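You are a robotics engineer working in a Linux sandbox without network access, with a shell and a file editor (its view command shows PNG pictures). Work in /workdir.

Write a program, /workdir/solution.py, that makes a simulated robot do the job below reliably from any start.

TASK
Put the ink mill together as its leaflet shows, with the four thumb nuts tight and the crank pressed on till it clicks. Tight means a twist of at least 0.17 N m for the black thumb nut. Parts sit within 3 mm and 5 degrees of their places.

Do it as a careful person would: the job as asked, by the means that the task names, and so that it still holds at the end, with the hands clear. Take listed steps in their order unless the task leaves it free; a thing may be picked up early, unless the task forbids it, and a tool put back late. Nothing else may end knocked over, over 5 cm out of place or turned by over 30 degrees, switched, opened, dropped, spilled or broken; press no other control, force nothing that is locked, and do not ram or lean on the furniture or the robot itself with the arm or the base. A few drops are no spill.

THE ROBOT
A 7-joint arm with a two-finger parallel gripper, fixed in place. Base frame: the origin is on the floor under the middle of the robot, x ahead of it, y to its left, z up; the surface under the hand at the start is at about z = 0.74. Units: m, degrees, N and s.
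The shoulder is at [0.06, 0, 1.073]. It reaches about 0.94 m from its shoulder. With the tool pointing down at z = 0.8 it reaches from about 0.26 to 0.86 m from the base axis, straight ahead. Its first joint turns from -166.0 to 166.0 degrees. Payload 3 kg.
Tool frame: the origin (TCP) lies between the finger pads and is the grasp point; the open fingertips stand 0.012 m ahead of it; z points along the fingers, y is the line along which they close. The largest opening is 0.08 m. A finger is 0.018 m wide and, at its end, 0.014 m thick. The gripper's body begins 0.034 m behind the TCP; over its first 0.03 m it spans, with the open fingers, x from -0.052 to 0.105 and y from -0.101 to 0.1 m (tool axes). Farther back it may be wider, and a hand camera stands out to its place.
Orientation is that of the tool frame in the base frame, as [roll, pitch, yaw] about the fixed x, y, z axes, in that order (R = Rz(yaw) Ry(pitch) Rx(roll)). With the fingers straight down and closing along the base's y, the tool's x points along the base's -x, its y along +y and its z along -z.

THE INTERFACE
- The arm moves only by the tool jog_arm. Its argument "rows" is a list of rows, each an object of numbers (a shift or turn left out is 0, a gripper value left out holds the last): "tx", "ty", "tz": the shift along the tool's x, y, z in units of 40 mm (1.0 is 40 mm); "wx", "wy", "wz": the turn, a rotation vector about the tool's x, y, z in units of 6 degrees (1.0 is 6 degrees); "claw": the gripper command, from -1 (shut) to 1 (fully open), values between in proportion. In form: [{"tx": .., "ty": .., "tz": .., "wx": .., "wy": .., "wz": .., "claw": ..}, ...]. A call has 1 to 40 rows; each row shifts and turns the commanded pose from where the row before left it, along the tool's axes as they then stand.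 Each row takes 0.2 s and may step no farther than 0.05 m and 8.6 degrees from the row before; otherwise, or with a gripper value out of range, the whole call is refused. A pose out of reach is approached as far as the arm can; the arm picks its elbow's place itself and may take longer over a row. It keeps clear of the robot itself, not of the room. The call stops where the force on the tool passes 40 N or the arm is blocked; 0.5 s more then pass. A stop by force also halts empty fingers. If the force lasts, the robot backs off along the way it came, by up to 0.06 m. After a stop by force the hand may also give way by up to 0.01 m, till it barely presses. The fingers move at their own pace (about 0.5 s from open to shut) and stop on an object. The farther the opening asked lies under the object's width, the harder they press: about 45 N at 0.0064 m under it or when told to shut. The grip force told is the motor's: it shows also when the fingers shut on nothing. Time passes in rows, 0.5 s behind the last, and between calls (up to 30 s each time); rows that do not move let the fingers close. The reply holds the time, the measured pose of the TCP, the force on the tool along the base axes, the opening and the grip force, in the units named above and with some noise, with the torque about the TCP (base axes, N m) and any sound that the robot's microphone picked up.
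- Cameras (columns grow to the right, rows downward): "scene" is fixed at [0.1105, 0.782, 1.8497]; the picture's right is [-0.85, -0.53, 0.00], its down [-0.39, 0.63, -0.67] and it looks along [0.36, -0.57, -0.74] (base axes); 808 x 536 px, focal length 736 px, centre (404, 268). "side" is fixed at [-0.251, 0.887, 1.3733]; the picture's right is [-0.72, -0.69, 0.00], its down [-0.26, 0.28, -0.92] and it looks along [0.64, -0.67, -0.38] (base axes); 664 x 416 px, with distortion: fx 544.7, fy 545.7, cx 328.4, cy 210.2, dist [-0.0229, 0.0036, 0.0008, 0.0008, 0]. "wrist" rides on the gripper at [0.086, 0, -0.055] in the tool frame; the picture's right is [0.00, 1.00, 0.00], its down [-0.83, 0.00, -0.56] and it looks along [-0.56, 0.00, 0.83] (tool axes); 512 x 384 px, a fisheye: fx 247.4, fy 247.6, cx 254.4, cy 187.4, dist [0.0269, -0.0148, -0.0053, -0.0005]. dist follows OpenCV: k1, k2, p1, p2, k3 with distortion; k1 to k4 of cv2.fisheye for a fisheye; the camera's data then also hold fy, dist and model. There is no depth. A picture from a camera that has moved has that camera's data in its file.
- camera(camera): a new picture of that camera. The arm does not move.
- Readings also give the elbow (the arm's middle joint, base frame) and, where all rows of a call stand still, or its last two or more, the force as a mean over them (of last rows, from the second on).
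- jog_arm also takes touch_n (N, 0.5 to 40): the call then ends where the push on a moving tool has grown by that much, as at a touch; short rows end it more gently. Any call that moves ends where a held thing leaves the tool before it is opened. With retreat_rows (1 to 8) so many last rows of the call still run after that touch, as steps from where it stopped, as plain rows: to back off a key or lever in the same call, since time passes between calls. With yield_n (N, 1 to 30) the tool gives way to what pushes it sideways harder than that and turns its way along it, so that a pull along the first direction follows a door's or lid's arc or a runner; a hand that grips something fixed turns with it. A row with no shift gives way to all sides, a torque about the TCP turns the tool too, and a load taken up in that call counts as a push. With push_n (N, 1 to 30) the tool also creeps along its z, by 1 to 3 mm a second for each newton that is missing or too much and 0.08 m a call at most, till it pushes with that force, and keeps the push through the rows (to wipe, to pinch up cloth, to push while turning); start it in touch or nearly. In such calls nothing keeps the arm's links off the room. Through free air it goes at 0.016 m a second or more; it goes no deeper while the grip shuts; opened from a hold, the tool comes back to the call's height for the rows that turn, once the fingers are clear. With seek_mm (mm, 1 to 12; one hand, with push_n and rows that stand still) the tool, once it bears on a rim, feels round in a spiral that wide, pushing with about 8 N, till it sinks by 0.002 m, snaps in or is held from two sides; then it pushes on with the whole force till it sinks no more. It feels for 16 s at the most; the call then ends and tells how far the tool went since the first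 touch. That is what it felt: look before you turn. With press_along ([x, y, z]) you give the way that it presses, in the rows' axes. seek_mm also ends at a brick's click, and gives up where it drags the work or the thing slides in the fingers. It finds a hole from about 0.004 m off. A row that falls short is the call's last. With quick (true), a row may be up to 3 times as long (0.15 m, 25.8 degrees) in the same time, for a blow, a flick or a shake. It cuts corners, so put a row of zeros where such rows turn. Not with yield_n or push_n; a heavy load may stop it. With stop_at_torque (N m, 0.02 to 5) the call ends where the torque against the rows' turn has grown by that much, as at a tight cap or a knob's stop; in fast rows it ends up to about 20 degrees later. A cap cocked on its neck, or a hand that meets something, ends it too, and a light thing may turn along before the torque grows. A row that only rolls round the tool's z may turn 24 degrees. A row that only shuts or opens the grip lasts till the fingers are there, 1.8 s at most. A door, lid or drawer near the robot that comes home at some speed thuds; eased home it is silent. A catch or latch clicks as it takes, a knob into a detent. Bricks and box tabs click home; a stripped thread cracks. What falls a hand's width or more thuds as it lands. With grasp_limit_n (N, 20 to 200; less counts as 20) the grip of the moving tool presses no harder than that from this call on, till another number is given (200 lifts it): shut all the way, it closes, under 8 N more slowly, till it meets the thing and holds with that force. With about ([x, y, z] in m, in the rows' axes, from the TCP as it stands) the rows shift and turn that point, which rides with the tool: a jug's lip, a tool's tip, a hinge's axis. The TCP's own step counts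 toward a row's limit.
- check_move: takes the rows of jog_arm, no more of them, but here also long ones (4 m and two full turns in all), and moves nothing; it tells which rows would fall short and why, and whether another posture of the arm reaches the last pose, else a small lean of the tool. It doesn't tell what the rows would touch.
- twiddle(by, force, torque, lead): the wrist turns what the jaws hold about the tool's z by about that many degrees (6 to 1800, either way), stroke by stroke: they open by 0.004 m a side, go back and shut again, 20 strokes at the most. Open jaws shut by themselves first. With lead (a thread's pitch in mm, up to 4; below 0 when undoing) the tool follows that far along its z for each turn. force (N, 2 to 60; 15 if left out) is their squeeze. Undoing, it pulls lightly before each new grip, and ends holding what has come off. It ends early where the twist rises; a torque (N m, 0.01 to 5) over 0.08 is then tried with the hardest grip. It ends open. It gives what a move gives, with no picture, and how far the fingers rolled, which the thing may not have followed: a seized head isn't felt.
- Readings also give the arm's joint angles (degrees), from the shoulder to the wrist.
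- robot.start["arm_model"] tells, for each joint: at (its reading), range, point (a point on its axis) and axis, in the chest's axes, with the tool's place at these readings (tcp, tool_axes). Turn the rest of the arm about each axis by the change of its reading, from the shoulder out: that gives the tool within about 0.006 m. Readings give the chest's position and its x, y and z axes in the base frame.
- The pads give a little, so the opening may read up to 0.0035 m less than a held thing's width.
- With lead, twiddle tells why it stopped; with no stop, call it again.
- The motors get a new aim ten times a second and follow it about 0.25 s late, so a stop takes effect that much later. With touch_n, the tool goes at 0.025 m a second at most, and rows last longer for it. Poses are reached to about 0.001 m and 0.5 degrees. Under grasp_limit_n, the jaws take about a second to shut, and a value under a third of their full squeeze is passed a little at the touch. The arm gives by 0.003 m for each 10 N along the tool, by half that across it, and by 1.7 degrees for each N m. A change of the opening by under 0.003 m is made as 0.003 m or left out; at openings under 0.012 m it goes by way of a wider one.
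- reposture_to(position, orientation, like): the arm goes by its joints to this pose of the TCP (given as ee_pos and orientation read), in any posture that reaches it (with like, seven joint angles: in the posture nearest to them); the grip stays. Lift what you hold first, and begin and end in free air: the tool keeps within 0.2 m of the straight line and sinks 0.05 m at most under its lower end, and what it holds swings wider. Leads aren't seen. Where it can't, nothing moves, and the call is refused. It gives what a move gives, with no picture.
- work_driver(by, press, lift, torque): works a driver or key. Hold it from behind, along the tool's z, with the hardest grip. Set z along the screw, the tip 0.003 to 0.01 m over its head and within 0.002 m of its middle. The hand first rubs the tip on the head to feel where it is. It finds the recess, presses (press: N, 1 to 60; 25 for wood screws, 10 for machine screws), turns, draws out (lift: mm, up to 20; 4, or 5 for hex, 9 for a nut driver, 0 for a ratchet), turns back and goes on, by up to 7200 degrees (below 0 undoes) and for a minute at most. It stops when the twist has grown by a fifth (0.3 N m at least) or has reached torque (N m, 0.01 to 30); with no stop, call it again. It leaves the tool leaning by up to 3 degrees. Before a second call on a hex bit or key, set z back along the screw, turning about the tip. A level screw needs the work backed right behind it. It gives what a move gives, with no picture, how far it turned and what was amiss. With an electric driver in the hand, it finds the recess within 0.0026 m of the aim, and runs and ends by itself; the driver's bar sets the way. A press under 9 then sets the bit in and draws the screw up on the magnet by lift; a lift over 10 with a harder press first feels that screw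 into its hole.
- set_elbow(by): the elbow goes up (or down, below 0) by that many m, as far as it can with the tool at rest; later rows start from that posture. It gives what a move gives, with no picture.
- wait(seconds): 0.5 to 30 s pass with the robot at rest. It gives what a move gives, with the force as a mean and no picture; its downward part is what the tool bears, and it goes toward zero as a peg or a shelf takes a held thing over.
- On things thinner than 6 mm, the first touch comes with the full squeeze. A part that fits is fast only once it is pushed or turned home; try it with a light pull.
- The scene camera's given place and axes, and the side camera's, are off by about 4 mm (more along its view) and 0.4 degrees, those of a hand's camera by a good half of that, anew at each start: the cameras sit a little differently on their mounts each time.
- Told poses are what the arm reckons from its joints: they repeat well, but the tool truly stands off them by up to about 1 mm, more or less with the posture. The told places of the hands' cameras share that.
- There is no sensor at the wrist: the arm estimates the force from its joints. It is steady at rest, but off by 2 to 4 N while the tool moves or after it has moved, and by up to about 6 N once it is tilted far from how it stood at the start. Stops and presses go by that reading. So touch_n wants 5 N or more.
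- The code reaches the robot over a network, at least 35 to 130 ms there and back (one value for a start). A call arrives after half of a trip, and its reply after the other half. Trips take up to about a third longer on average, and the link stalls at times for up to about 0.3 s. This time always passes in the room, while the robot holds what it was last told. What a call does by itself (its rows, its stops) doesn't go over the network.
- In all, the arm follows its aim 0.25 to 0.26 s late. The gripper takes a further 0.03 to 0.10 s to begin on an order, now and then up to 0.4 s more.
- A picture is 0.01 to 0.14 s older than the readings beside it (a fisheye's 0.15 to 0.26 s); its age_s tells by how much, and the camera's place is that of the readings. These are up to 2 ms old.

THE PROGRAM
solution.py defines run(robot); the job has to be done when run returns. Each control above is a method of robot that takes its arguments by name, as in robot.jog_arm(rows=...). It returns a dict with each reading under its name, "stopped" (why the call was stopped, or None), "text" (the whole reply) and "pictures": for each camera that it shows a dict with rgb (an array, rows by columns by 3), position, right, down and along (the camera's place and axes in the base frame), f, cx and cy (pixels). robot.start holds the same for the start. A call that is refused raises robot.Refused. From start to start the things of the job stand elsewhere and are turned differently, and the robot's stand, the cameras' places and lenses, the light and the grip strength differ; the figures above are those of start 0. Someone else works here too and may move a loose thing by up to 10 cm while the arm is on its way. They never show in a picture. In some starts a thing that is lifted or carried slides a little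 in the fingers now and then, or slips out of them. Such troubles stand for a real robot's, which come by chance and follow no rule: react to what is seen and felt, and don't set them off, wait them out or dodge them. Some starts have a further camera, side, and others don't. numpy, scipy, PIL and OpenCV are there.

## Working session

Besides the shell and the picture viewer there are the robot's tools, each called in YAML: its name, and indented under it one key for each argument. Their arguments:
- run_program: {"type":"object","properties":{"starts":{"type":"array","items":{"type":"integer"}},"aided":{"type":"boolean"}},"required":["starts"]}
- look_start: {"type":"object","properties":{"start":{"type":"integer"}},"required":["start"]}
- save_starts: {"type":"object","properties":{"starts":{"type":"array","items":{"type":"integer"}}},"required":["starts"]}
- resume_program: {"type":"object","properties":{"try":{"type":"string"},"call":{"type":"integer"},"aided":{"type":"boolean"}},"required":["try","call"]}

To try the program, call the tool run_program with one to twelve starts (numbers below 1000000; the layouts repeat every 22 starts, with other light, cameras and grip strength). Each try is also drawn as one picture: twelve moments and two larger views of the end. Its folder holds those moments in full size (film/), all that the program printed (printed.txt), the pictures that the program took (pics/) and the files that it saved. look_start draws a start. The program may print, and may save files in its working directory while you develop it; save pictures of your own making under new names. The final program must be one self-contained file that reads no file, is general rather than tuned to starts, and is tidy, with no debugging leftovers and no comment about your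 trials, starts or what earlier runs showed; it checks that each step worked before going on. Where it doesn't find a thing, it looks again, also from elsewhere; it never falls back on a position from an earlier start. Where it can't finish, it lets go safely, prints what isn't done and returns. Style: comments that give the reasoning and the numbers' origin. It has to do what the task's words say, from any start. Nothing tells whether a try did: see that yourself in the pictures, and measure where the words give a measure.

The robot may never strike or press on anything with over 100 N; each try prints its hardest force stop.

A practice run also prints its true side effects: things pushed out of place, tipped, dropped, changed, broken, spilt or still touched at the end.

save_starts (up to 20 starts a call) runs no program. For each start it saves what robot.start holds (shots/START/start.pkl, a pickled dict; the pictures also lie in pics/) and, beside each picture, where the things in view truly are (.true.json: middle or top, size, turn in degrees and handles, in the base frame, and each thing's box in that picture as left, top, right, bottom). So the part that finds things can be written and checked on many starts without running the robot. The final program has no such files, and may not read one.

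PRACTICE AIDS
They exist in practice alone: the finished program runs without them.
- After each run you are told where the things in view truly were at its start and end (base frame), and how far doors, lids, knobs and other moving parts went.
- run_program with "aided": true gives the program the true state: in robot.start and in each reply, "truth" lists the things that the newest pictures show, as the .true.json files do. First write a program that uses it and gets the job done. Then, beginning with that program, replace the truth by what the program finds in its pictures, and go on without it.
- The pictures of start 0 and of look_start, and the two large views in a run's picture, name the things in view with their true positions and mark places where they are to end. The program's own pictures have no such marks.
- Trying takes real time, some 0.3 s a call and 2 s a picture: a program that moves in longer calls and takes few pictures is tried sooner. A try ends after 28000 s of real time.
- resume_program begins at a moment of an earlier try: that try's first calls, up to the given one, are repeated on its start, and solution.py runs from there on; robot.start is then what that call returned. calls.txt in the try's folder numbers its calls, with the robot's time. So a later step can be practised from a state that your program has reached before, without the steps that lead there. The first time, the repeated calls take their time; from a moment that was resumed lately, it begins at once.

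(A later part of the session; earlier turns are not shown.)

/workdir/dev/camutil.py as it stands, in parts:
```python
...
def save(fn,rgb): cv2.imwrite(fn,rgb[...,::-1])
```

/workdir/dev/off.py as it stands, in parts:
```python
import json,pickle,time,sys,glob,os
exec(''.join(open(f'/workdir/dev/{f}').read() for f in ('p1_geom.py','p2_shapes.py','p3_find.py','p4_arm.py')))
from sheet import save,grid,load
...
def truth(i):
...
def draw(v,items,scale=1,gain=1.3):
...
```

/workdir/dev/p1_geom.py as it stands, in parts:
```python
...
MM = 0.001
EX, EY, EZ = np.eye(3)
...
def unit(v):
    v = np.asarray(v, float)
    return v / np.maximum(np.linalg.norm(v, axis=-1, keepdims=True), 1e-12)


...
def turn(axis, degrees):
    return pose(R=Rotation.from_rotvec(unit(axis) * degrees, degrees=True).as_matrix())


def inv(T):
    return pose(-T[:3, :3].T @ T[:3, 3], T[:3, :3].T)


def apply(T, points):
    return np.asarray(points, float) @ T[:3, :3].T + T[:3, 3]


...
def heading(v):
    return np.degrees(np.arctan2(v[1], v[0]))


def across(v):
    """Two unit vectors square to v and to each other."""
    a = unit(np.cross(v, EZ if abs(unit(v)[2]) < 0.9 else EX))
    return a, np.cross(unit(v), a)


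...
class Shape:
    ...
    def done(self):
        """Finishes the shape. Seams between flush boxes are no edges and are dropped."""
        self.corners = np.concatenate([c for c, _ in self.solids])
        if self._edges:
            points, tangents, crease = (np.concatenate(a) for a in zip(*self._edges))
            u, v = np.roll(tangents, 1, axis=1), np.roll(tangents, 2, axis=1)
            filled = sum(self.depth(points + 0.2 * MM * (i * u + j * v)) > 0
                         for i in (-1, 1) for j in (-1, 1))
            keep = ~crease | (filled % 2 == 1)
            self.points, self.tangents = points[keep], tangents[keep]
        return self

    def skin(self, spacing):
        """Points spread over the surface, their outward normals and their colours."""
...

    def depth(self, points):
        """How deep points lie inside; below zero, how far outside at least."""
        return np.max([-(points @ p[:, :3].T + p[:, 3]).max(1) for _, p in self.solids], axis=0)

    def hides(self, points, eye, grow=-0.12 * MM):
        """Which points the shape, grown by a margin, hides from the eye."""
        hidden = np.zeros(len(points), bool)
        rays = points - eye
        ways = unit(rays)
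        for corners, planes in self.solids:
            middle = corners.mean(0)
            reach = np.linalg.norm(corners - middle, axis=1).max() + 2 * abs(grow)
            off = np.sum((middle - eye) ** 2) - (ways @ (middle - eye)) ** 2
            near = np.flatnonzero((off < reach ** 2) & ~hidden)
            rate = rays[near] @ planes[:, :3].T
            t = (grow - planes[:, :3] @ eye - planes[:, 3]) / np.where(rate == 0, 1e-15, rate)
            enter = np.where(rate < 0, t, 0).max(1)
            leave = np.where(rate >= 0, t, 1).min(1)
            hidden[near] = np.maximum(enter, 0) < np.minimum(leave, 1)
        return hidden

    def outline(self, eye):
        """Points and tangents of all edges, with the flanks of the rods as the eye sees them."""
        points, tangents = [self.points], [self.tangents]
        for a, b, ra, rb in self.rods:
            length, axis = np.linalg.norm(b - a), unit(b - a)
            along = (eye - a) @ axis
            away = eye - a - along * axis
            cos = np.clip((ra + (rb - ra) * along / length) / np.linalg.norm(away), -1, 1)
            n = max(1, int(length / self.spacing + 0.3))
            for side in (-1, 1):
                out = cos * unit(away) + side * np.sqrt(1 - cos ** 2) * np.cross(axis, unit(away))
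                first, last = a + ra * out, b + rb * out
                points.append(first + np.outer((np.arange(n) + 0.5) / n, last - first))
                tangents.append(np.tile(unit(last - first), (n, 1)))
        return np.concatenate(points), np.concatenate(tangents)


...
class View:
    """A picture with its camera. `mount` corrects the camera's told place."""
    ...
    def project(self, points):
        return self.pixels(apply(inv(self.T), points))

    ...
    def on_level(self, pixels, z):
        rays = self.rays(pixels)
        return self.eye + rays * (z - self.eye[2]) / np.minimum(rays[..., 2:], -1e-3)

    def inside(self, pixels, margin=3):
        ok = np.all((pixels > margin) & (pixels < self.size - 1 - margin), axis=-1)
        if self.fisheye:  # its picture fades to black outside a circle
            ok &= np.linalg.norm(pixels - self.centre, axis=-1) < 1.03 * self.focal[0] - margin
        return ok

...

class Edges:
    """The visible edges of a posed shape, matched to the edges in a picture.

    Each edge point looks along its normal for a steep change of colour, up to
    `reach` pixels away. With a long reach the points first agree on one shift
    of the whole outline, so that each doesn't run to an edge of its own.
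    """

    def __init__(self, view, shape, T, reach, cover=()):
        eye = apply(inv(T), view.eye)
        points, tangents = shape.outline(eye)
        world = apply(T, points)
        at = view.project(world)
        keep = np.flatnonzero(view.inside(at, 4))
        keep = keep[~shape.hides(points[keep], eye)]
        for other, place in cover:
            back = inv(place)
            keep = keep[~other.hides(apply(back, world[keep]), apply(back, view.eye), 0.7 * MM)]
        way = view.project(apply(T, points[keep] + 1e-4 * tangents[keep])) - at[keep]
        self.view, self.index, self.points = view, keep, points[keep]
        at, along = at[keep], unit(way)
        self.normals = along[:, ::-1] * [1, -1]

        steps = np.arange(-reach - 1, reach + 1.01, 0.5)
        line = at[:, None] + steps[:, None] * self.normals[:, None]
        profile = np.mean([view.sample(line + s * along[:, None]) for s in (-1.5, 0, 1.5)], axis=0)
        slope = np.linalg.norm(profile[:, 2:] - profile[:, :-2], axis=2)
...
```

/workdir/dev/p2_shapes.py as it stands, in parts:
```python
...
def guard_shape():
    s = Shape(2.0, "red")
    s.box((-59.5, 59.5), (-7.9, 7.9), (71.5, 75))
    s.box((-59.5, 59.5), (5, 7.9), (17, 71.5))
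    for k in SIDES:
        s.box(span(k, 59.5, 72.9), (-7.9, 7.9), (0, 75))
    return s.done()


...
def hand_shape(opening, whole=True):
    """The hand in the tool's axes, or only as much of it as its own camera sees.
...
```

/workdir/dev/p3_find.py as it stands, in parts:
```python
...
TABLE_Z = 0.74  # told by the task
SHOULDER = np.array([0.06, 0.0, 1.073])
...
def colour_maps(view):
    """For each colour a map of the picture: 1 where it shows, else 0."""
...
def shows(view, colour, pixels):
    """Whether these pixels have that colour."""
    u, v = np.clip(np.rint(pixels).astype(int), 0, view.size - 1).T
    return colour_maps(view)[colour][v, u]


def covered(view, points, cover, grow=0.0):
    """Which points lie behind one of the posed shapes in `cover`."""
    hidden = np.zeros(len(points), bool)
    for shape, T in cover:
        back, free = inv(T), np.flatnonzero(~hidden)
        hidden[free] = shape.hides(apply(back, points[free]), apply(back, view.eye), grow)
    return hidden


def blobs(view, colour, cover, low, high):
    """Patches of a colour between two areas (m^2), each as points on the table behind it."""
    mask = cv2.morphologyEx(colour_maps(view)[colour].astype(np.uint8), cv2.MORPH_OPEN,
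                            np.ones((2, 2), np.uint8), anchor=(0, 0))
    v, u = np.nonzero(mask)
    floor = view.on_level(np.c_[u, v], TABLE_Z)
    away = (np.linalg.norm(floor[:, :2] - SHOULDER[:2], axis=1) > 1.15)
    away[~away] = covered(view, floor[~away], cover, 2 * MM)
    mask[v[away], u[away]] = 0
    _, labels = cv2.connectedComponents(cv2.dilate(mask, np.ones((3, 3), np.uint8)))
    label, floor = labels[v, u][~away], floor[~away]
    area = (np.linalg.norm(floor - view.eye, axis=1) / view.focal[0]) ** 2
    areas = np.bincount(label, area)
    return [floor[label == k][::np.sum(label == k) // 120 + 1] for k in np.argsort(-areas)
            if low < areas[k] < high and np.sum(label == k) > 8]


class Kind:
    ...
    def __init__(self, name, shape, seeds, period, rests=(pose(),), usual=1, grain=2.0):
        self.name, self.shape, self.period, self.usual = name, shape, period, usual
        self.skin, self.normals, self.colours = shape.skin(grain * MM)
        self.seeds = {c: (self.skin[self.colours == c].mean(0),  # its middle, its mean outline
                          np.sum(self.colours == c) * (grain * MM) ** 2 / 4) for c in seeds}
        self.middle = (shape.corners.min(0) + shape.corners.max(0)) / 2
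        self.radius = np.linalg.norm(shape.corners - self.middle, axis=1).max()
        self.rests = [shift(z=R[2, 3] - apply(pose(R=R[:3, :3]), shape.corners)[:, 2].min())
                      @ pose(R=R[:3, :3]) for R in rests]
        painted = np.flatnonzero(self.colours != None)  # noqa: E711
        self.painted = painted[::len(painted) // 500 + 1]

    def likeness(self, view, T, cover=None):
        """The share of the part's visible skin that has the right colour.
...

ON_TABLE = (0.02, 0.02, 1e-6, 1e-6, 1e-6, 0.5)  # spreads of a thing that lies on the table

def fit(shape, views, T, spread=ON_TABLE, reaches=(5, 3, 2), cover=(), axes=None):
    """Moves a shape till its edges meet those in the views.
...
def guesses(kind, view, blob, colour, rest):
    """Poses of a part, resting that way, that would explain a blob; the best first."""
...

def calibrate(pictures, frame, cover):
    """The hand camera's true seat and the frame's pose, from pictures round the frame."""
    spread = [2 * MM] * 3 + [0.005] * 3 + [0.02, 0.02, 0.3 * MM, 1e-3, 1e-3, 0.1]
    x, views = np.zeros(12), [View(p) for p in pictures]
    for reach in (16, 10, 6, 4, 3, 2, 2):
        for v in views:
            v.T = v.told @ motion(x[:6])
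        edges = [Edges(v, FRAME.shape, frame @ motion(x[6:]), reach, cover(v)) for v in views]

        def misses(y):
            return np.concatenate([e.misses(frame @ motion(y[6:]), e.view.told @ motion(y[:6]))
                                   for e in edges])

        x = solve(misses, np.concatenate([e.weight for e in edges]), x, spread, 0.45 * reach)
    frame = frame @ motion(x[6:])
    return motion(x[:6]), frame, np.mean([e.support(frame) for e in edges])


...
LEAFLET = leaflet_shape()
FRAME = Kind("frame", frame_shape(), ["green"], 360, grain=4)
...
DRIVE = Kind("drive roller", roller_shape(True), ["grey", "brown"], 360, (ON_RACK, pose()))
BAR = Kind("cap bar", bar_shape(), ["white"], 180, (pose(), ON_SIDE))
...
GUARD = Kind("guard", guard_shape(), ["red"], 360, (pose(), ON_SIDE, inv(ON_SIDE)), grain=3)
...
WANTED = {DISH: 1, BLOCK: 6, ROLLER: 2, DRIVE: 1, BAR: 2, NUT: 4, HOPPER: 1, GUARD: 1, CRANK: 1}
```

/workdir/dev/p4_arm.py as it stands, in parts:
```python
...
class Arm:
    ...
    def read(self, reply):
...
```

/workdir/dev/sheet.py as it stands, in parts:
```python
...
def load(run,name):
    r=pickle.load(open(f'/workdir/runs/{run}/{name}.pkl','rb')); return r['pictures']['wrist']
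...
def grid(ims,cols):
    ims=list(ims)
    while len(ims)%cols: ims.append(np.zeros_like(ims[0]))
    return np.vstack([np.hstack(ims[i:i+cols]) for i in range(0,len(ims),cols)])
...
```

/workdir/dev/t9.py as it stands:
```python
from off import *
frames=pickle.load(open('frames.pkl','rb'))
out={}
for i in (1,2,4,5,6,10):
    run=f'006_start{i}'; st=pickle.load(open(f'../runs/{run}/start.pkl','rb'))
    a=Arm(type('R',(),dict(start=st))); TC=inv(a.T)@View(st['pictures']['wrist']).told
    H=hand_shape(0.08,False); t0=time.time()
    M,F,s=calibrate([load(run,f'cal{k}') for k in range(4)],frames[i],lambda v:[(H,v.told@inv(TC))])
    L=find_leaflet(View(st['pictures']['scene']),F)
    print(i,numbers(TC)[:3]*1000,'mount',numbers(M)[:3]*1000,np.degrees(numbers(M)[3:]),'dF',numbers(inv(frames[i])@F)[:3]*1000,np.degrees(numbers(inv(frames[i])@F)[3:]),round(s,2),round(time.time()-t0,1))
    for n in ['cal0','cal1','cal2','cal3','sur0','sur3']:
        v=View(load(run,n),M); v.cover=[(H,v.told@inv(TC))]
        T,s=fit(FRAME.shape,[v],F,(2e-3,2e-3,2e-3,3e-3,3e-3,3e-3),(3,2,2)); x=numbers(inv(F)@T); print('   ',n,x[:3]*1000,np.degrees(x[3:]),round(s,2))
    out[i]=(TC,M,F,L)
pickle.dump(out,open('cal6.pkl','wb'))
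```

```bash
cd /workdir/dev; sed -i 's/spread = \[2 \* MM\] \* 3 + \[0.005\] \* 3/spread = [3 * MM] * 3 + [0.007] * 3/' p3_find.py; python t9.py >/dev/null; python - <<'E'
s=open('p3_find.py').read()
i=s.index('def calibrate')
s=s[:i]+'''def examine(kind, views, T, cover, reaches=(4, 3, 2)):
    """Fits a part that lies on the table to the views that show it best.

    Gives its pose and a mark from 0 to 1: the share of its edges that are
    seen, times the share of its skin that has the right colour.
    """
    middle = apply(T, kind.middle)
    near = [v for v in views if v.inside(v.project(middle), 8)]
    near = sorted(near, key=lambda v: np.linalg.norm(v.eye - middle) / v.focal[0])[:4]
    sight = [kind.likeness(v, T, cover)[1] / np.linalg.norm(v.eye - middle) for v in near]
    best = [near[k] for k in np.argsort(sight)[::-1][:2] if sight[k] > 0.65 * max(sight) > 0]
    if not best:
        return T, 0.0
    T, support = fit(kind.shape, best, T, ON_TABLE, reaches, cover)
    shares, seen = np.array([kind.likeness(v, T, cover) for v in best]).T
    return T, support * np.average(shares, weights=seen + 1e-9) * min(1, 2.5 * seen.max())


def detect(kinds, views, cover, odd_rests=False):
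    """Parts of these kinds in the views, outside `cover`: (mark, kind, pose), the best first."""
    patches = []
    for colour in {c for kind in kinds for c in kind.seeds}:
        for view in views:
            for area, blob in blobs(view, colour, [*cover, *view.cover]):
                patches.append((np.linalg.norm(blob.mean(0) - view.eye) / view.focal[0],
                                view, colour, area, blob))
    found = []
    for _, view, colour, area, blob in sorted(patches, key=lambda p: p[0]):
        sure = [(kind.shape, T) for mark, kind, T in found if mark > SURE]
        if covered(view, blob, sure, 3 * MM).mean() > 0.6:
            continue
        for kind in kinds:
            if colour in kind.seeds and 0.2 < area / kind.seeds[colour][1] < 2.5:
                for rest in kind.rests[:None if odd_rests else kind.usual]:
                    for T in guesses(kind, view, blob, colour, rest):
                        T, mark = examine(kind, views, T, [*cover, *sure])
                        found.append((mark, kind, T))
    kept = []
    for mark, kind, T in sorted(found, key=lambda f: -f[0]):
        core = apply(T, kind.skin[kind.painted])
        if mark > DOUBTFUL and not any(
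                np.mean(other.shape.depth(apply(inv(place), core)) > -MM) > 0.08
                for _, other, place in kept):
            kept.append((mark, kind, T))
    return kept


'''+s[i:]
s=s.replace('''def blobs(view, colour, cover, low, high):
    """Patches of a colour between two areas (m^2), each as points on the table behind it."""''','''def blobs(view, colour, cover):
    """Patches of a colour, each as its area (m^2) and as points on the table behind it."""''')
s=s.replace('''    return [floor[label == k][::np.sum(label == k) // 120 + 1] for k in np.argsort(-areas)
            if low < areas[k] < high and np.sum(label == k) > 8]''','''    return [(areas[k], floor[label == k][::n // 120 + 1])
            for k, n in enumerate(np.bincount(label)) if n > 15]''')
s=s.replace('''ON_TABLE = (0.02''','''SURE, DOUBTFUL = 0.5, 0.15
ON_TABLE = (0.02''')
open('p3_find.py','w').write(s)
E
cat > t10.py <<'E'
from off import *
C=pickle.load(open('cal6.pkl','rb'))
def views(i):
    TC,M,F,L=C[i]; H=hand_shape(0.08,False); V=[]
    for n in [f'cal{k}' for k in range(4)]+[f'sur{k}' for k in range(6)]:
        v=View(load(f'006_start{i}',n),M); v.cover=[(H,v.told@inv(TC))]; V.append(v)
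    return V
if __name__=='__main__':
  for i in map(int,sys.argv[1:]):
    TC,M,F,L=C[i]; V=views(i); t0=time.time()
    found=detect(list(WANTED),V,[(FRAME.shape,F),(LEAFLET,L)])
    tr=truth(i); print('start',i,round(time.time()-t0,1))
    for kind in WANTED:
        o=[]
        for m,k,T in found:
            if k is kind:
                d=[(np.linalg.norm(T[:3,3]-U[:3,3]),U) for kk,U in tr if kk is k]
                e,U=min(d,key=lambda x:x[0]) if d else (1,T)
                a=(heading(T[:3,0])-heading(U[:3,0])+k.period/2)%max(k.period,1e-9)-k.period/2
                o.append(f'{m:.2f}:{e*1000:.1f}/{a:.0f}' if e<0.03 else f'{m:.2f}:({apply(inv(F),T[:3,3])[:2]})')
        print('  ',kind.name,WANTED[kind],*o)
E
python t10.py 1 2 4 & python t10.py 5 6 10 > /tmp/o2; wait; cat /tmp/o2
```

```text
start 1 51.2
   dish 1 0.58:1.4/3
   block 6 0.89:1.3/-1 0.87:1.3/1 0.87:1.5/-1 0.84:1.3/1 0.82:0.4/-0 0.71:2.0/-1 0.30:([0.08 0.53]) 0.19:([-0.52  0.4 ]) 0.18:([ 0.1 -0.2])
   white roller 2 0.74:0.8/-1 0.63:2.3/-1 0.38:([0.37 0.47]) 0.38:([0.15 0.75]) 0.37:([0.25 0.77]) 0.28:([0.16 0.56]) 0.26:([0.18 0.65])
   drive roller 1 0.42:0.8/-0 0.31:([-0.04  0.69]) 0.22:([-0.04  0.65]) 0.19:([-0.05  0.73]) 0.18:([ 0.04 -0.27]) 0.17:([ 0.18 -0.17]) 0.16:([0.3  0.43])
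   cap bar 2 0.73:([0.16 0.77]) 0.64:([0.27 0.55]) 0.64:([0.39 0.52]) 0.60:0.7/-0 0.42:4.8/-0 0.37:([-0.1  -0.57]) 0.26:([-0.5  -0.19]) 0.25:([ 0.21 -0.58]) 0.23:([0.23 0.57]) 0.17:([ 0.15 -0.2 ])
   thumb nut 4 0.80:1.2/0 0.70:([-0.19  0.26]) 0.61:0.6/0 0.59:([-0.13  0.25]) 0.28:([-0.44  0.19]) 0.25:([0.4  0.38]) 0.19:([-0.52 -0.17]) 0.18:([ 0.12 -0.17]) 0.16:([ 0.35 -0.22])
   hopper 1 0.88:1.6/-0 0.39:([0.1  0.59])
   guard 1 0.72:0.6/179
   crank 1 0.59:([-0.07  0.78]) 0.51:([0.24 0.78]) 0.49:([-0.11  0.81]) 0.48:([-0.22 -0.04]) 0.47:([-0.06  0.66]) 0.41:([-0.08  0.6 ]) 0.26:([ 0.12 -0.11]) 0.23:([ 0.02 -0.2 ]) 0.20:([-0.11  0.54]) 0.19:([ 0.   -0.21]) 0.19:([0.01 0.55])
start 2 50.8
   dish 1 0.59:1.7/-1
   block 6 0.82:2.7/0 0.80:1.9/3 0.73:2.1/0 0.71:0.9/0 0.70:3.1/1 0.61:2.2/0 0.32:([ 0.04 -0.2 ]) 0.27:([ 0.1  -0.19])
   white roller 2 0.56:3.6/-1 0.56:2.7/-1 0.35:([0.18 0.57]) 0.21:([-0.42 -0.22]) 0.20:([-0.5  -0.06]) 0.19:([0.22 0.56]) 0.17:([0.15 0.72])
   drive roller 1 0.30:2.7/0 0.30:([-0.04  0.75]) 0.27:([-0.04  0.69]) 0.21:([-0.04  0.64])
   cap bar 2 0.68:0.9/-0 0.65:([0.27 0.54]) 0.59:([-0.44 -0.26]) 0.58:2.5/-1 0.42:([-0.57 -0.05]) 0.28:([0.17 0.71])
   thumb nut 4 0.77:2.1/0 0.74:2.4/0 0.70:([-0.24  0.35]) 0.65:([0.02 0.28]) 0.46:([-0.62  0.55]) 0.20:([-0.   -0.17]) 0.19:([-0.47  0.42])
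   hopper 1 0.85:2.5/0 0.29:([0.1  0.59])
   guard 1 0.74:2.0/180
   crank 1 0.59:([-0.01  0.79]) 0.56:([0.01 0.72]) 0.52:([-0.07  0.72]) 0.48:([0.23 0.61]) 0.46:([-0.14  0.71]) 0.44:([-0.07  0.78]) 0.43:([-0.11  0.69]) 0.38:([-0.2 -0. ]) 0.32:([-0.16  0.54]) 0.23:([ 0.12 -0.1 ]) 0.21:([ 0.02 -0.19]) 0.15:([0.17 0.68])
start 4 53.7
   dish 1 0.69:1.5/0
   block 6 0.88:1.4/-0 0.85:0.3/-0 0.85:1.7/-0 0.76:1.7/-1 0.75:3.2/1 0.70:0.5/0 0.26:([ 0.01 -0.21]) 0.26:([ 0.07 -0.19])
   white roller 2 0.60:0.9/-1 0.57:1.3/1 0.36:([0.24 0.89]) 0.36:([0.27 0.81]) 0.35:([0.16 0.8 ]) 0.22:([0.16 0.56]) 0.21:([0.18 0.67]) 0.20:([0.43 0.43]) 0.19:([0.23 0.75]) 0.18:([-0.32  0.7 ]) 0.15:([0.27 0.52])
   drive roller 1 0.30:4.6/-2 0.22:([-0.48  0.31]) 0.21:([-0.05  0.74]) 0.19:([-0.42 -0.03]) 0.17:([0.3  0.59]) 0.16:([-0.03  0.66])
   cap bar 2 0.87:1.4/0 0.82:([ 0.25 -0.23]) 0.44:([0.31 0.84]) 0.36:([ 0.2  -0.57]) 0.35:([0.18 0.74]) 0.30:([0.3  0.55]) 0.26:([0.2 0.6]) 0.24:3.1/-4
   thumb nut 4 0.74:1.4/0 0.71:([-0.19  0.14]) 0.68:([-0.22  0.25]) 0.51:1.8/0 0.17:([ 0.31 -0.25])
   hopper 1 0.71:3.1/-0 0.34:([0.1  0.59]) 0.18:([0.02 0.84])
   guard 1 0.58:1.5/179
   crank 1 0.55:([-0.04  0.71]) 0.55:([-0.07  0.78]) 0.51:([-0.17 -0.05]) 0.38:([-0.48  0.62]) 0.38:([-0.45  0.4 ]) 0.36:([-0.1  0.7]) 0.35:([0.25 0.82]) 0.24:([0.26 0.84]) 0.20:([ 0.01 -0.25]) 0.19:([-0.44  0.62]) 0.18:([-0.04  0.51]) 0.17:([-0.08  0.5 ]) 0.15:([ 0.08 -0.18])
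start 5 53.8
   dish 1 0.71:2.2/0
   block 6 0.87:0.4/0 0.85:1.9/0 0.83:1.0/0 0.81:1.6/-0 0.77:0.9/-0 0.66:1.2/-0 0.40:([-0.11  0.51]) 0.40:([ 0.04 -0.19])
   white roller 2 0.61:1.1/-0 0.57:0.3/-1 0.35:([0.23 0.88]) 0.29:([0.15 0.73]) 0.28:([0.25 0.52]) 0.27:([0.38 0.47]) 0.27:([0.34 0.7 ]) 0.20:([ 0.18 -0.2 ]) 0.17:([0.15 0.56])
   drive roller 1 0.45:0.2/-1 0.38:([-0.04  0.69]) 0.27:([-0.42 -0.05]) 0.24:([0.31 0.61]) 0.24:([-0.04  0.65]) 0.22:([ 0.13 -0.17]) 0.20:([-0.47  0.31]) 0.19:([-0.03  0.74]) 0.18:([0.16 0.5 ])
   cap bar 2 0.61:5.8/0 0.58:([0.28 0.54]) 0.53:0.9/-0 0.52:([0.39 0.5 ]) 0.35:([0.19 0.75]) 0.18:([0.19 0.58])
   thumb nut 4 0.61:([-0.21  0.04]) 0.53:2.6/0 0.52:([-0.21  0.09]) 0.44:0.8/0 0.28:([-0.44  0.26]) 0.20:([ 0.01 -0.17])
   hopper 1 0.81:0.2/-0 0.42:([0.1 0.6]) 0.22:([0.02 0.83])
   guard 1 0.64:1.4/180
   crank 1 0.64:([-0.11  0.81]) 0.58:([-0.18 -0.3 ]) 0.53:([-0.07  0.66]) 0.48:([-0.43  0.31]) 0.44:([0.02 0.74]) 0.43:([-0.07  0.6 ]) 0.32:([0.08 0.54]) 0.29:([0.21 0.82]) 0.25:([ 0.   -0.19]) 0.24:([ 0.16 -0.2 ]) 0.17:([ 0.07 -0.11])
start 6 50.9
   dish 1 0.52:2.6/-4
   block 6 0.86:1.0/-0 0.78:0.6/-0 0.78:1.9/-0 0.76:1.7/0 0.75:2.3/-3 0.68:1.3/-2 0.27:([-0.1  0.5]) 0.26:([ 0.06 -0.16]) 0.23:([ 0.   -0.18])
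   white roller 2 0.73:1.7/-0 0.63:1.6/-0 0.48:([0.24 0.79]) 0.39:([0.17 0.65]) 0.37:([0.17 0.81]) 0.28:([0.35 0.7 ]) 0.26:([0.12 0.65]) 0.25:([0.14 0.76]) 0.23:([0.43 0.43]) 0.20:([0.17 0.57])
   drive roller 1 0.43:1.4/-0 0.39:([-0.48  0.27]) 0.21:([-0.02  0.66]) 0.19:([0.17 0.5 ])
   cap bar 2 0.57:1.0/-0 0.52:([-0.43 -0.12]) 0.49:1.6/-0 0.40:([0.18 0.74]) 0.26:([ 0.22 -0.57]) 0.24:([0.46 0.48]) 0.16:([ 0.21 -0.59])
   thumb nut 4 0.81:1.5/0 0.76:([-0.22  0.21]) 0.76:([0.05 0.26]) 0.54:1.7/0 0.32:([-0.44  0.25])
   hopper 1 0.93:1.1/-0 0.36:([0.1 0.6]) 0.18:([0.01 0.83])
   guard 1 0.92:1.6/180
   crank 1 0.62:([-0.38  0.6 ]) 0.57:([0.29 0.72]) 0.54:([-0.07  0.66]) 0.51:([-0.07  0.77]) 0.51:([-0.43  0.57]) 0.43:([-0.48  0.62]) 0.43:([-0.17 -0.29]) 0.38:([-0.11  0.69]) 0.32:([-0.49  0.63]) 0.30:([0.26 0.81]) 0.23:([0.26 0.78]) 0.18:([ 0.03 -0.15])
start 10 49.0
   dish 1 0.54:1.9/2
   block 6 0.80:2.0/-0 0.76:2.2/1 0.75:3.2/-0 0.74:1.7/-2 0.65:0.8/-1 0.64:0.7/1 0.28:([0.07 0.51])
   white roller 2 0.52:3.0/-1 0.46:2.5/-2 0.42:([0.22 0.52]) 0.32:([0.15 0.56]) 0.15:([-0.51  0.33])
   drive roller 1 0.44:1.3/0 0.39:([-0.03  0.72]) 0.33:([-0.03  0.66]) 0.17:([-0.42  0.1 ]) 0.17:([-0.56  0.43]) 0.15:([0.32 0.4 ]) 0.15:([ 0.08 -0.12])
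   cap bar 2 0.62:1.6/-1 0.60:([0.24 0.55]) 0.52:([-0.43 -0.29]) 0.32:6.7/0 0.23:([ 0.24 -0.58]) 0.17:([0.21 0.59]) 0.16:([ 0.24 -0.23])
   thumb nut 4 0.68:0.8/0 0.65:1.7/0 0.62:([0.05 0.16]) 0.62:([0.01 0.29]) 0.29:([ 0.21 -0.32]) 0.23:([ 0.3  -0.22]) 0.18:([-0.12 -0.24])
   hopper 1 0.89:2.0/-0 0.31:([0.1 0.6])
   guard 1 0.73:2.2/-1
   crank 1 0.66:([-0.07  0.71]) 0.63:([-0.58  0.4 ]) 0.59:([0.02 0.79]) 0.52:([-0.14 -0.25]) 0.49:([0.08 0.63]) 0.48:([-0.07  0.66]) 0.44:([0.06 0.63]) 0.43:([-0.14  0.66]) 0.39:([-0.01  0.66]) 0.37:([ 0.14 -0.14]) 0.28:([-0.01 -0.17]) 0.21:([ 0.04 -0.17]) 0.20:([ 0.03 -0.17]) 0.17:([ 0.   -0.16]) 0.16:([-0.11  0.54])
```

```bash
cd /workdir/dev; python - <<'E'
s=open('p3_find.py').read()
s=s.replace('''    away = (np.linalg.norm(floor[:, :2] - SHOULDER[:2], axis=1) > 1.15)
''','''    away = ((np.linalg.norm(floor[:, :2] - SHOULDER[:2], axis=1) > 1.05)  # beyond the arm
            | (unit(floor - view.eye)[:, 2] > -0.55))  # seen at too flat an angle
''')
s=s.replace('''    shares, seen = np.array([kind.likeness(v, T, cover) for v in best]).T
    return T, support * np.average(shares, weights=seen + 1e-9) * min(1, 2.5 * seen.max())
''','''    shares, seen = np.array([kind.likeness(v, T, cover) for v in best]).T
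    shares *= [min(1, 1.25 * on_bare_table(kind, v, T, cover)) for v in best]
    return T, support * np.average(shares, weights=seen + 1e-9) * min(1, 2.5 * seen.max())
''')
s=s.replace('''def examine(''','''def on_bare_table(kind, view, T, cover):
    """The share of a narrow band round the part that shows the table."""
    eye, own = apply(inv(T), view.eye), kind.skin[::len(kind.skin) // 150 + 1]
    u, v = across(kind.middle - eye)
    band = np.concatenate([own + 6 * MM * way for way in (u, v, -u, -v)])
    band = apply(T, band[~kind.shape.hides(eye + 2 * (band - eye), eye, 2 * MM)])
    pixels = view.project(band)
    pixels = pixels[view.inside(pixels)]
    pixels = pixels[~covered(view, view.on_level(pixels, TABLE_Z), [*cover, *view.cover], 2 * MM)]
    return (np.sum(shows(view, "table", pixels) | shows(view, "grey", pixels)) + 1) / (len(pixels) + 1)


def examine(''')
s=s.replace('''seen, times the share of its skin that has the right colour.''','''seen, times the share of its skin that has the right colour, times the
    share of bare table round it.''')
open('p3_find.py','w').write(s)
E
python -m cProfile -s tottime t10.py 1 | head -32 & python t10.py 4 5 10 > /tmp/o2; wait; cat /tmp/o2
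```

```text
start 1 43.6
   dish 1 0.58:1.4/3
   block 6 0.89:1.3/-1 0.87:1.3/1 0.87:1.5/-1 0.84:1.3/1 0.82:0.4/-0 0.71:2.0/-1
   white roller 2 0.71:0.8/-1 0.63:2.3/-1
   drive roller 1 0.38:0.8/-0 0.17:([ 0.04 -0.27]) 0.15:([ 0.18 -0.17])
   cap bar 2 0.60:0.7/-0 0.42:4.8/-0
   thumb nut 4 0.80:1.2/0 0.70:([-0.19  0.26]) 0.61:0.6/0 0.59:([-0.13  0.25])
   hopper 1 0.88:1.6/-0 0.38:([0.1  0.59])
   guard 1 0.42:([ 0.04 -0.37])
   crank 1 0.48:([-0.22 -0.04]) 0.25:([ 0.12 -0.11]) 0.20:([ 0.02 -0.2 ]) 0.16:([-0.04  0.46]) 0.15:([ 0.   -0.21])
         43284602 function calls (43269388 primitive calls) in 44.056 seconds

   Ordered by: internal time

   ncalls  tottime  percall  cumtime  percall filename:lineno(function)
   120242   13.991    0.000   28.069    0.000 <string>:152(hides)
  4280555    6.212    0.000    6.212    0.000 {method 'reduce' of 'numpy.ufunc' objects}
   957102    2.181    0.000    4.509    0.000 _linalg.py:2623(norm)
     2631    2.046    0.001   16.477    0.006 <string>:266(__init__)
   663399    1.339    0.000    3.099    0.000 _methods.py:117(_mean)
   349903    1.152    0.000    1.201    0.000 <string>:40(apply)
    26458    1.111    0.000   13.575    0.001 <string>:601(likeness)
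     7893    1.063    0.000    1.063    0.000 {remap}
    56581    0.790    0.000    1.183    0.000 <string>:212(pixels)
   251833    0.745    0.000    2.322    0.000 <string>:15(unit)
   691339    0.632    0.000    2.095    0.000 numeric.py:680(flatnonzero)
   663399    0.582    0.000    0.739    0.000 _methods.py:75(_count_reduce_items)
   694115    0.550    0.000    1.724    0.000 fromnumeric.py:69(_wrapreduction)
   202075    0.539    0.000    1.065    0.000 <string>:36(inv)
   687683    0.492    0.000    2.228    0.000 fromnumeric.py:2338(sum)
    64317    0.447    0.000    0.447    0.000 <string>:208(_stretch)
  3808031    0.446    0.000    0.446    0.000 {built-in method builtins.isinstance}
start 4 32.3
   dish 1 0.69:1.5/0
   block 6 0.88:1.4/-0 0.85:0.3/-0 0.85:1.7/-0 0.76:1.7/-1 0.75:3.2/1 0.70:0.5/0 0.17:([ 0.01 -0.21])
   white roller 2 0.59:0.9/-1 0.57:1.3/1
   drive roller 1 0.36:2.1/-0
   cap bar 2 0.87:1.4/0 0.82:([ 0.25 -0.23]) 0.75:([ 0.17 -0.04]) 0.38:([0.16 0.61]) 0.24:3.1/-4
   thumb nut 4 0.74:1.4/0 0.71:([-0.19  0.14]) 0.68:([-0.22  0.25]) 0.51:1.8/0
   hopper 1 0.71:3.1/-0 0.23:([0.09 0.59])
   guard 1 0.54:1.5/-1
   crank 1 0.51:([-0.17 -0.05]) 0.18:([ 0.05 -0.23]) 0.17:([-0.   -0.21])
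start 5 36.8
   dish 1 0.71:2.2/0
   block 6 0.87:0.4/0 0.85:1.9/0 0.83:1.0/0 0.81:1.6/-0 0.77:0.9/-0 0.66:1.2/-0 0.30:([ 0.04 -0.19])
   white roller 2 0.58:1.1/-0 0.56:0.3/-1 0.26:([0.15 0.55])
   drive roller 1 0.34:0.2/-1 0.21:([ 0.13 -0.17]) 0.19:([0.18 0.5 ]) 0.17:([-0.02  0.67]) 0.16:([ 0.24 -0.24])
   cap bar 2 0.61:5.8/0 0.53:0.9/-0 0.31:([0.22 0.54])
   thumb nut 4 0.61:([-0.21  0.04]) 0.53:2.6/0 0.52:([-0.21  0.09]) 0.44:0.8/0 0.20:([ 0.01 -0.17])
   hopper 1 0.81:0.2/-0 0.34:([0.1  0.59])
   guard 1 0.62:1.5/-0
   crank 1 0.58:([-0.18 -0.3 ]) 0.19:([0.01 0.48]) 0.16:([-0.03  0.64])
start 10 37.3
   dish 1 0.54:2.8/-1
   block 6 0.80:2.0/-0 0.76:2.2/1 0.75:3.2/-0 0.74:1.7/-2 0.65:0.8/-1 0.64:0.7/1
   white roller 2 0.52:3.0/-1 0.44:2.5/-2
   drive roller 1 0.35:1.3/0 0.17:([-0.02  0.67])
   cap bar 2 0.62:1.6/-1 0.32:6.7/0
   thumb nut 4 0.68:0.8/0 0.65:1.7/0 0.62:([0.05 0.16]) 0.62:([0.01 0.29])
   hopper 1 0.89:2.0/-0 0.32:([0.1 0.6])
   guard 1 0.73:2.2/-1
   crank 1 0.52:([-0.14 -0.25]) 0.22:([ 0.14 -0.14]) 0.19:([-0.01 -0.17])
```

```bash
cd /workdir/dev; python - <<'E'
s=open('p1_geom.py').read()
a=s.index('    def depth(self'); b=s.index('    def outline(')
s=s[:a]+'''    def depth(self, points):
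        """How deep points lie inside; below zero, how far outside at least."""
        return np.max([-(p[:, :3] @ points.T + p[:, 3:]).max(0) for _, p in self.solids], axis=0)

    def hides(self, points, eye, grow=-0.12 * MM):
        """Which points the shape, grown by a margin, hides from the eye."""
        hidden = np.zeros(len(points), bool)
        rays, to = points - eye, self.centres - eye
        ahead = np.maximum(unit(rays) @ to.T, 0)
        near = (to * to).sum(1) - ahead ** 2 < (self.radii + 2 * abs(grow)) ** 2
        for k in np.flatnonzero(near.any(0)):
            some, planes = np.flatnonzero(near[:, k]), self.solids[k][1]
            rate = planes[:, :3] @ rays[some].T + 1e-15
            t = (grow - planes[:, :3] @ eye - planes[:, 3])[:, None] / rate
            enter, leave = np.where(rate < 0, t, 0).max(0), np.where(rate < 0, 1, t).min(0)
            hidden[some] |= np.maximum(enter, 0) < np.minimum(leave, 1)
        return hidden

'''+s[b:]
s=s.replace('''        self.corners = np.concatenate([c for c, _ in self.solids])
''','''        self.corners = np.concatenate([c for c, _ in self.solids])
        self.centres = np.array([c.mean(0) for c, _ in self.solids])
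        self.radii = np.array([np.linalg.norm(c - c.mean(0), axis=1).max() for c, _ in self.solids])
        self.middle = (self.corners.min(0) + self.corners.max(0)) / 2
        self.radius = np.linalg.norm(self.corners - self.middle, axis=1).max()
''')
s=s.replace("return v / np.maximum(np.linalg.norm(v, axis=-1, keepdims=True), 1e-12)","return v / np.sqrt((v * v).sum(-1, keepdims=True) + 1e-24)")
s=s.replace('''        for other, place in cover:
            back = inv(place)
            keep = keep[~other.hides(apply(back, world[keep]), apply(back, view.eye), 0.7 * MM)]
''','''        keep = keep[~covered(view, world[keep], cover, 0.7 * MM)]
''')
s=s.replace('''class Edges:''','''def covered(view, points, cover, grow=0.0):
    """Which points lie behind one of the posed shapes in `cover`."""
    hidden = np.zeros(len(points), bool)
    if cover and len(points):
        to = np.array([apply(T, shape.middle) for shape, T in cover]) - view.eye
        off = (to * to).sum(1) - np.maximum(unit(points - view.eye) @ to.T, 0).max(0) ** 2
        for (shape, T), miss in zip(cover, off):
            if miss < (shape.radius + 2 * abs(grow)) ** 2:
                back = inv(T)
                hidden |= shape.hides(apply(back, points), apply(back, view.eye), grow)
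    return hidden


class Edges:''')
open('p1_geom.py','w').write(s)
s=open('p3_find.py').read()
a=s.index('def covered('); b=s.index('def blobs(')
s=s[:a]+s[b:]
s=s.replace('''        self.middle = (shape.corners.min(0) + shape.corners.max(0)) / 2
        self.radius = np.linalg.norm(shape.corners - self.middle, axis=1).max()
''','''        self.middle, self.radius = shape.middle, shape.radius
''')
open('p3_find.py','w').write(s)
E
cat > t11.py <<'E'
from t10 import *
ims=[]
for i,kind in ((4,BAR),(10,BAR),(1,GUARD),(4,DRIVE)):
    V=views(i); TC,M,F,L=C[i]
    for k,T in truth(i):
        if k is kind:
            mid=apply(T,k.middle); v=min([v for v in V if v.inside(v.project(mid),30)],key=lambda v:np.linalg.norm(v.eye-mid))
            T2,m=examine(k,V,T,[(FRAME.shape,F),(LEAFLET,L)]); print(i,k.name,m,k.likeness(v,T2,[]),on_bare_table(k,v,T2,[]),fit(k.shape,[v],T2,reaches=(2,))[1])
            c=v.project(mid).astype(int); im=draw(v,[(k.shape,T2)],2); mm=colour_maps(v); col=np.zeros_like(v.rgb)
            for n,rgb in dict(table=(60,60,60),grey=(0,0,200),white=(255,255,255),red=(255,0,0),brown=(120,70,0),black=(0,120,0)).items(): col[mm[n]]=rgb
            col=cv2.resize(col,None,fx=2,fy=2,interpolation=0)
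            for j in (im,col): ims.append(np.pad(j,((200,200),(200,200),(0,0)))[2*c[1]+10:2*c[1]+390,2*c[0]+10:2*c[0]+390])
save('../pics/a.png',grid(ims,4))
E
python t11.py
```

```text
4 cap bar 0.5089603900064452 (np.float64(0.6225821564512922), np.float64(1.0)) 1.0 0.8145132529354876
4 cap bar 0.8672651513156562 (np.float64(0.9612640411101302), np.float64(1.0)) 1.0 0.9022135918612921
10 cap bar 0.6229250643662297 (np.float64(0.980275649489875), np.float64(1.0)) 1.0 0.9169330756092171
10 cap bar 0.5418772194671646 (np.float64(0.6426452902875445), np.float64(1.0)) 1.0 0.846085714027613
1 guard 0.7873712624340393 (np.float64(0.9871460655474644), np.float64(0.9000116990877426)) 1.0 0.9728757371170671
4 drive roller 0.35222033029925326 (np.float64(0.4551844179741475), np.float64(1.0)) 0.7010309278350515 0.7204677384522192
```

View /workdir/pics/a.png

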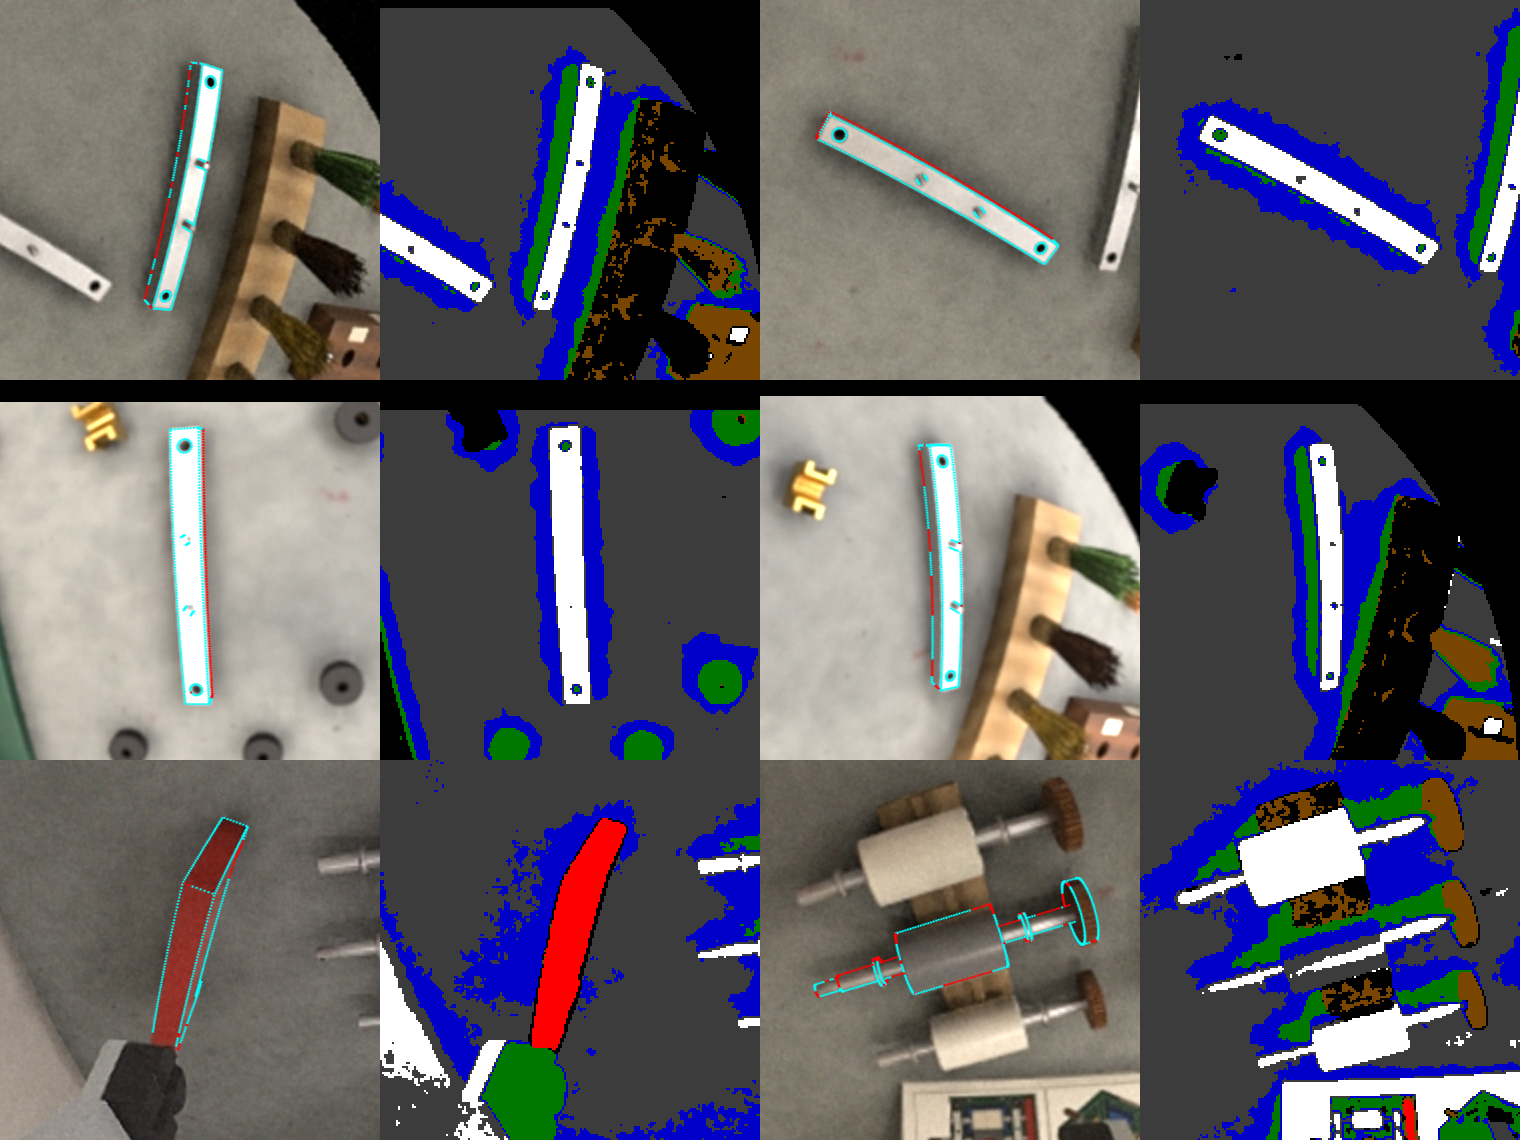

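```bash
cd /workdir/dev; cat > t11.py <<'E'
from off import *
J=pickle.load(open('joint0.pkl','rb')); print(type(J),[type(j) for j in J] if not isinstance(J,dict) else J.keys())
M=[j for j in J if isinstance(j,np.ndarray) and j.shape==(4,4)][0]
T=[T for k,T in truth(0) if k is GUARD][0]
V=[View(load('003_start0',f'guard{k}'),M) for k in range(6)]
for flip in (0,180):
    U,s=fit(GUARD.shape,V,T@turn(EZ,flip),reaches=(8,5,3,2)); print(flip,s,[round(fit(GUARD.shape,[v],U,reaches=(2,))[1],2) for v in V])
    if flip==0 or s>best[1]: best=(U,s)
U=best[0]; print([apply(inv(U),v.eye) for v in V])
ims=[]
for v in V:
    c=v.project(apply(U,GUARD.middle)).astype(int); im=draw(v,[(GUARD.shape,U)],2,1.6)
    ims.append(np.pad(im,((250,250),(250,250),(0,0)))[2*c[1]:2*c[1]+500,2*c[0]:2*c[0]+500][::-1,::-1])
save('../pics/a.png',grid(ims,3))
E
python t11.py
```

```text
<class 'tuple'> [<class 'numpy.ndarray'>, <class 'list'>]
0 0.6198093675144881 [np.float64(0.44), np.float64(0.62), np.float64(0.94), np.float64(0.7), np.float64(0.54), np.float64(0.87)]
180 0.537164729222641 [np.float64(0.34), np.float64(0.46), np.float64(0.94), np.float64(0.74), np.float64(0.58), np.float64(0.6)]
[array([-0.  ,  0.12,  0.16]), array([-0.09,  0.08,  0.16]), array([-0.12, -0.  ,  0.16]), array([-0.08, -0.09,  0.16]), array([ 0.  , -0.12,  0.16]), array([ 0.  , -0.01,  0.16])]
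```

View /workdir/pics/a.png

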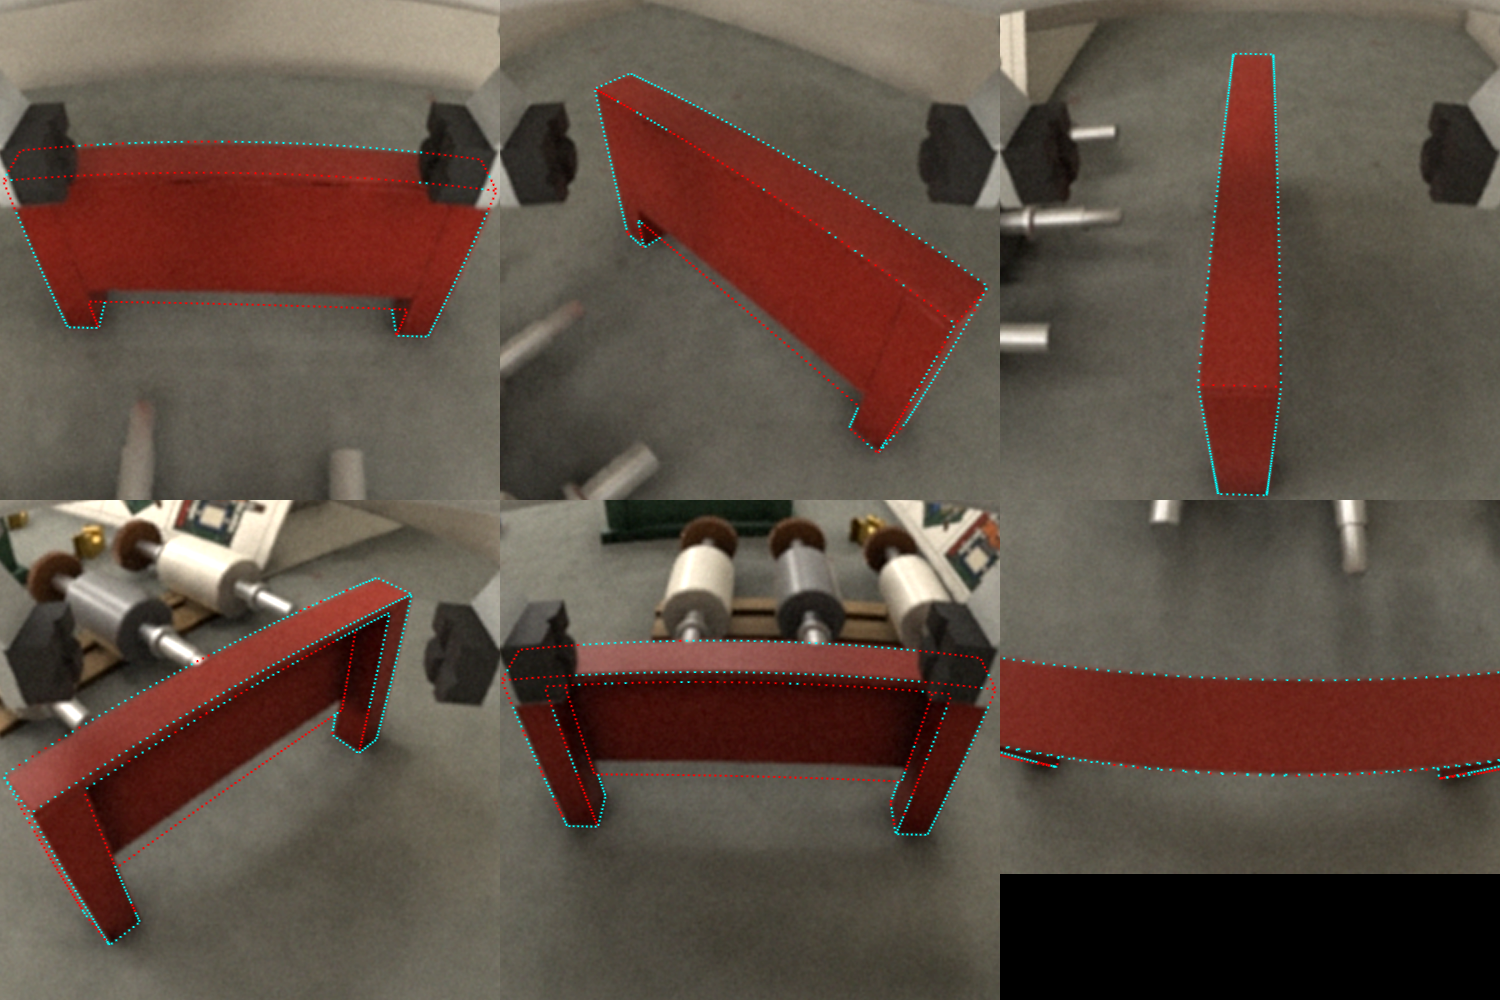

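```bash
cd /workdir/dev; cat >> t11.py <<'E'
src=open('p2_shapes.py').read()
for z in (21,22,23,24,25):
  for y in (5,6):
    exec(src.replace("(5, 7.9), (17, 71.5)",f"({y}, 7.9), ({z}, 71.5)"))
    sh=guard_shape(); o=[]
    for v in (V[0],V[1],V[3],V[4]):
        e=Edges(v,sh,U,4); m=np.abs(e.points[:,2]-z*MM)<1e-4; m&=np.abs(e.points[:,0])<0.05; o.append(np.median((e.offset*np.sign(e.normals[:,1]))[m]))
    print(z,y,np.array(o))
E
python t11.py | tail -10
```

```text
21 5 [2.51 2.72 2.28 3.38]
21 6 [2.51 2.72 1.16 2.4 ]
22 5 [1.63 2.07 1.48 2.49]
22 6 [1.63 2.07 0.35 1.5 ]
23 5 [0.73 1.29 0.72 1.6 ]
23 6 [ 0.73  1.29 -0.39  0.6 ]
24 5 [-0.18  0.63 -0.05  0.69]
24 6 [-0.18  0.63 -1.2  -0.3 ]
25 5 [-1.08 -0.06 -0.84 -0.23]
25 6 [-1.08 -0.06 -1.96 -1.21]
```

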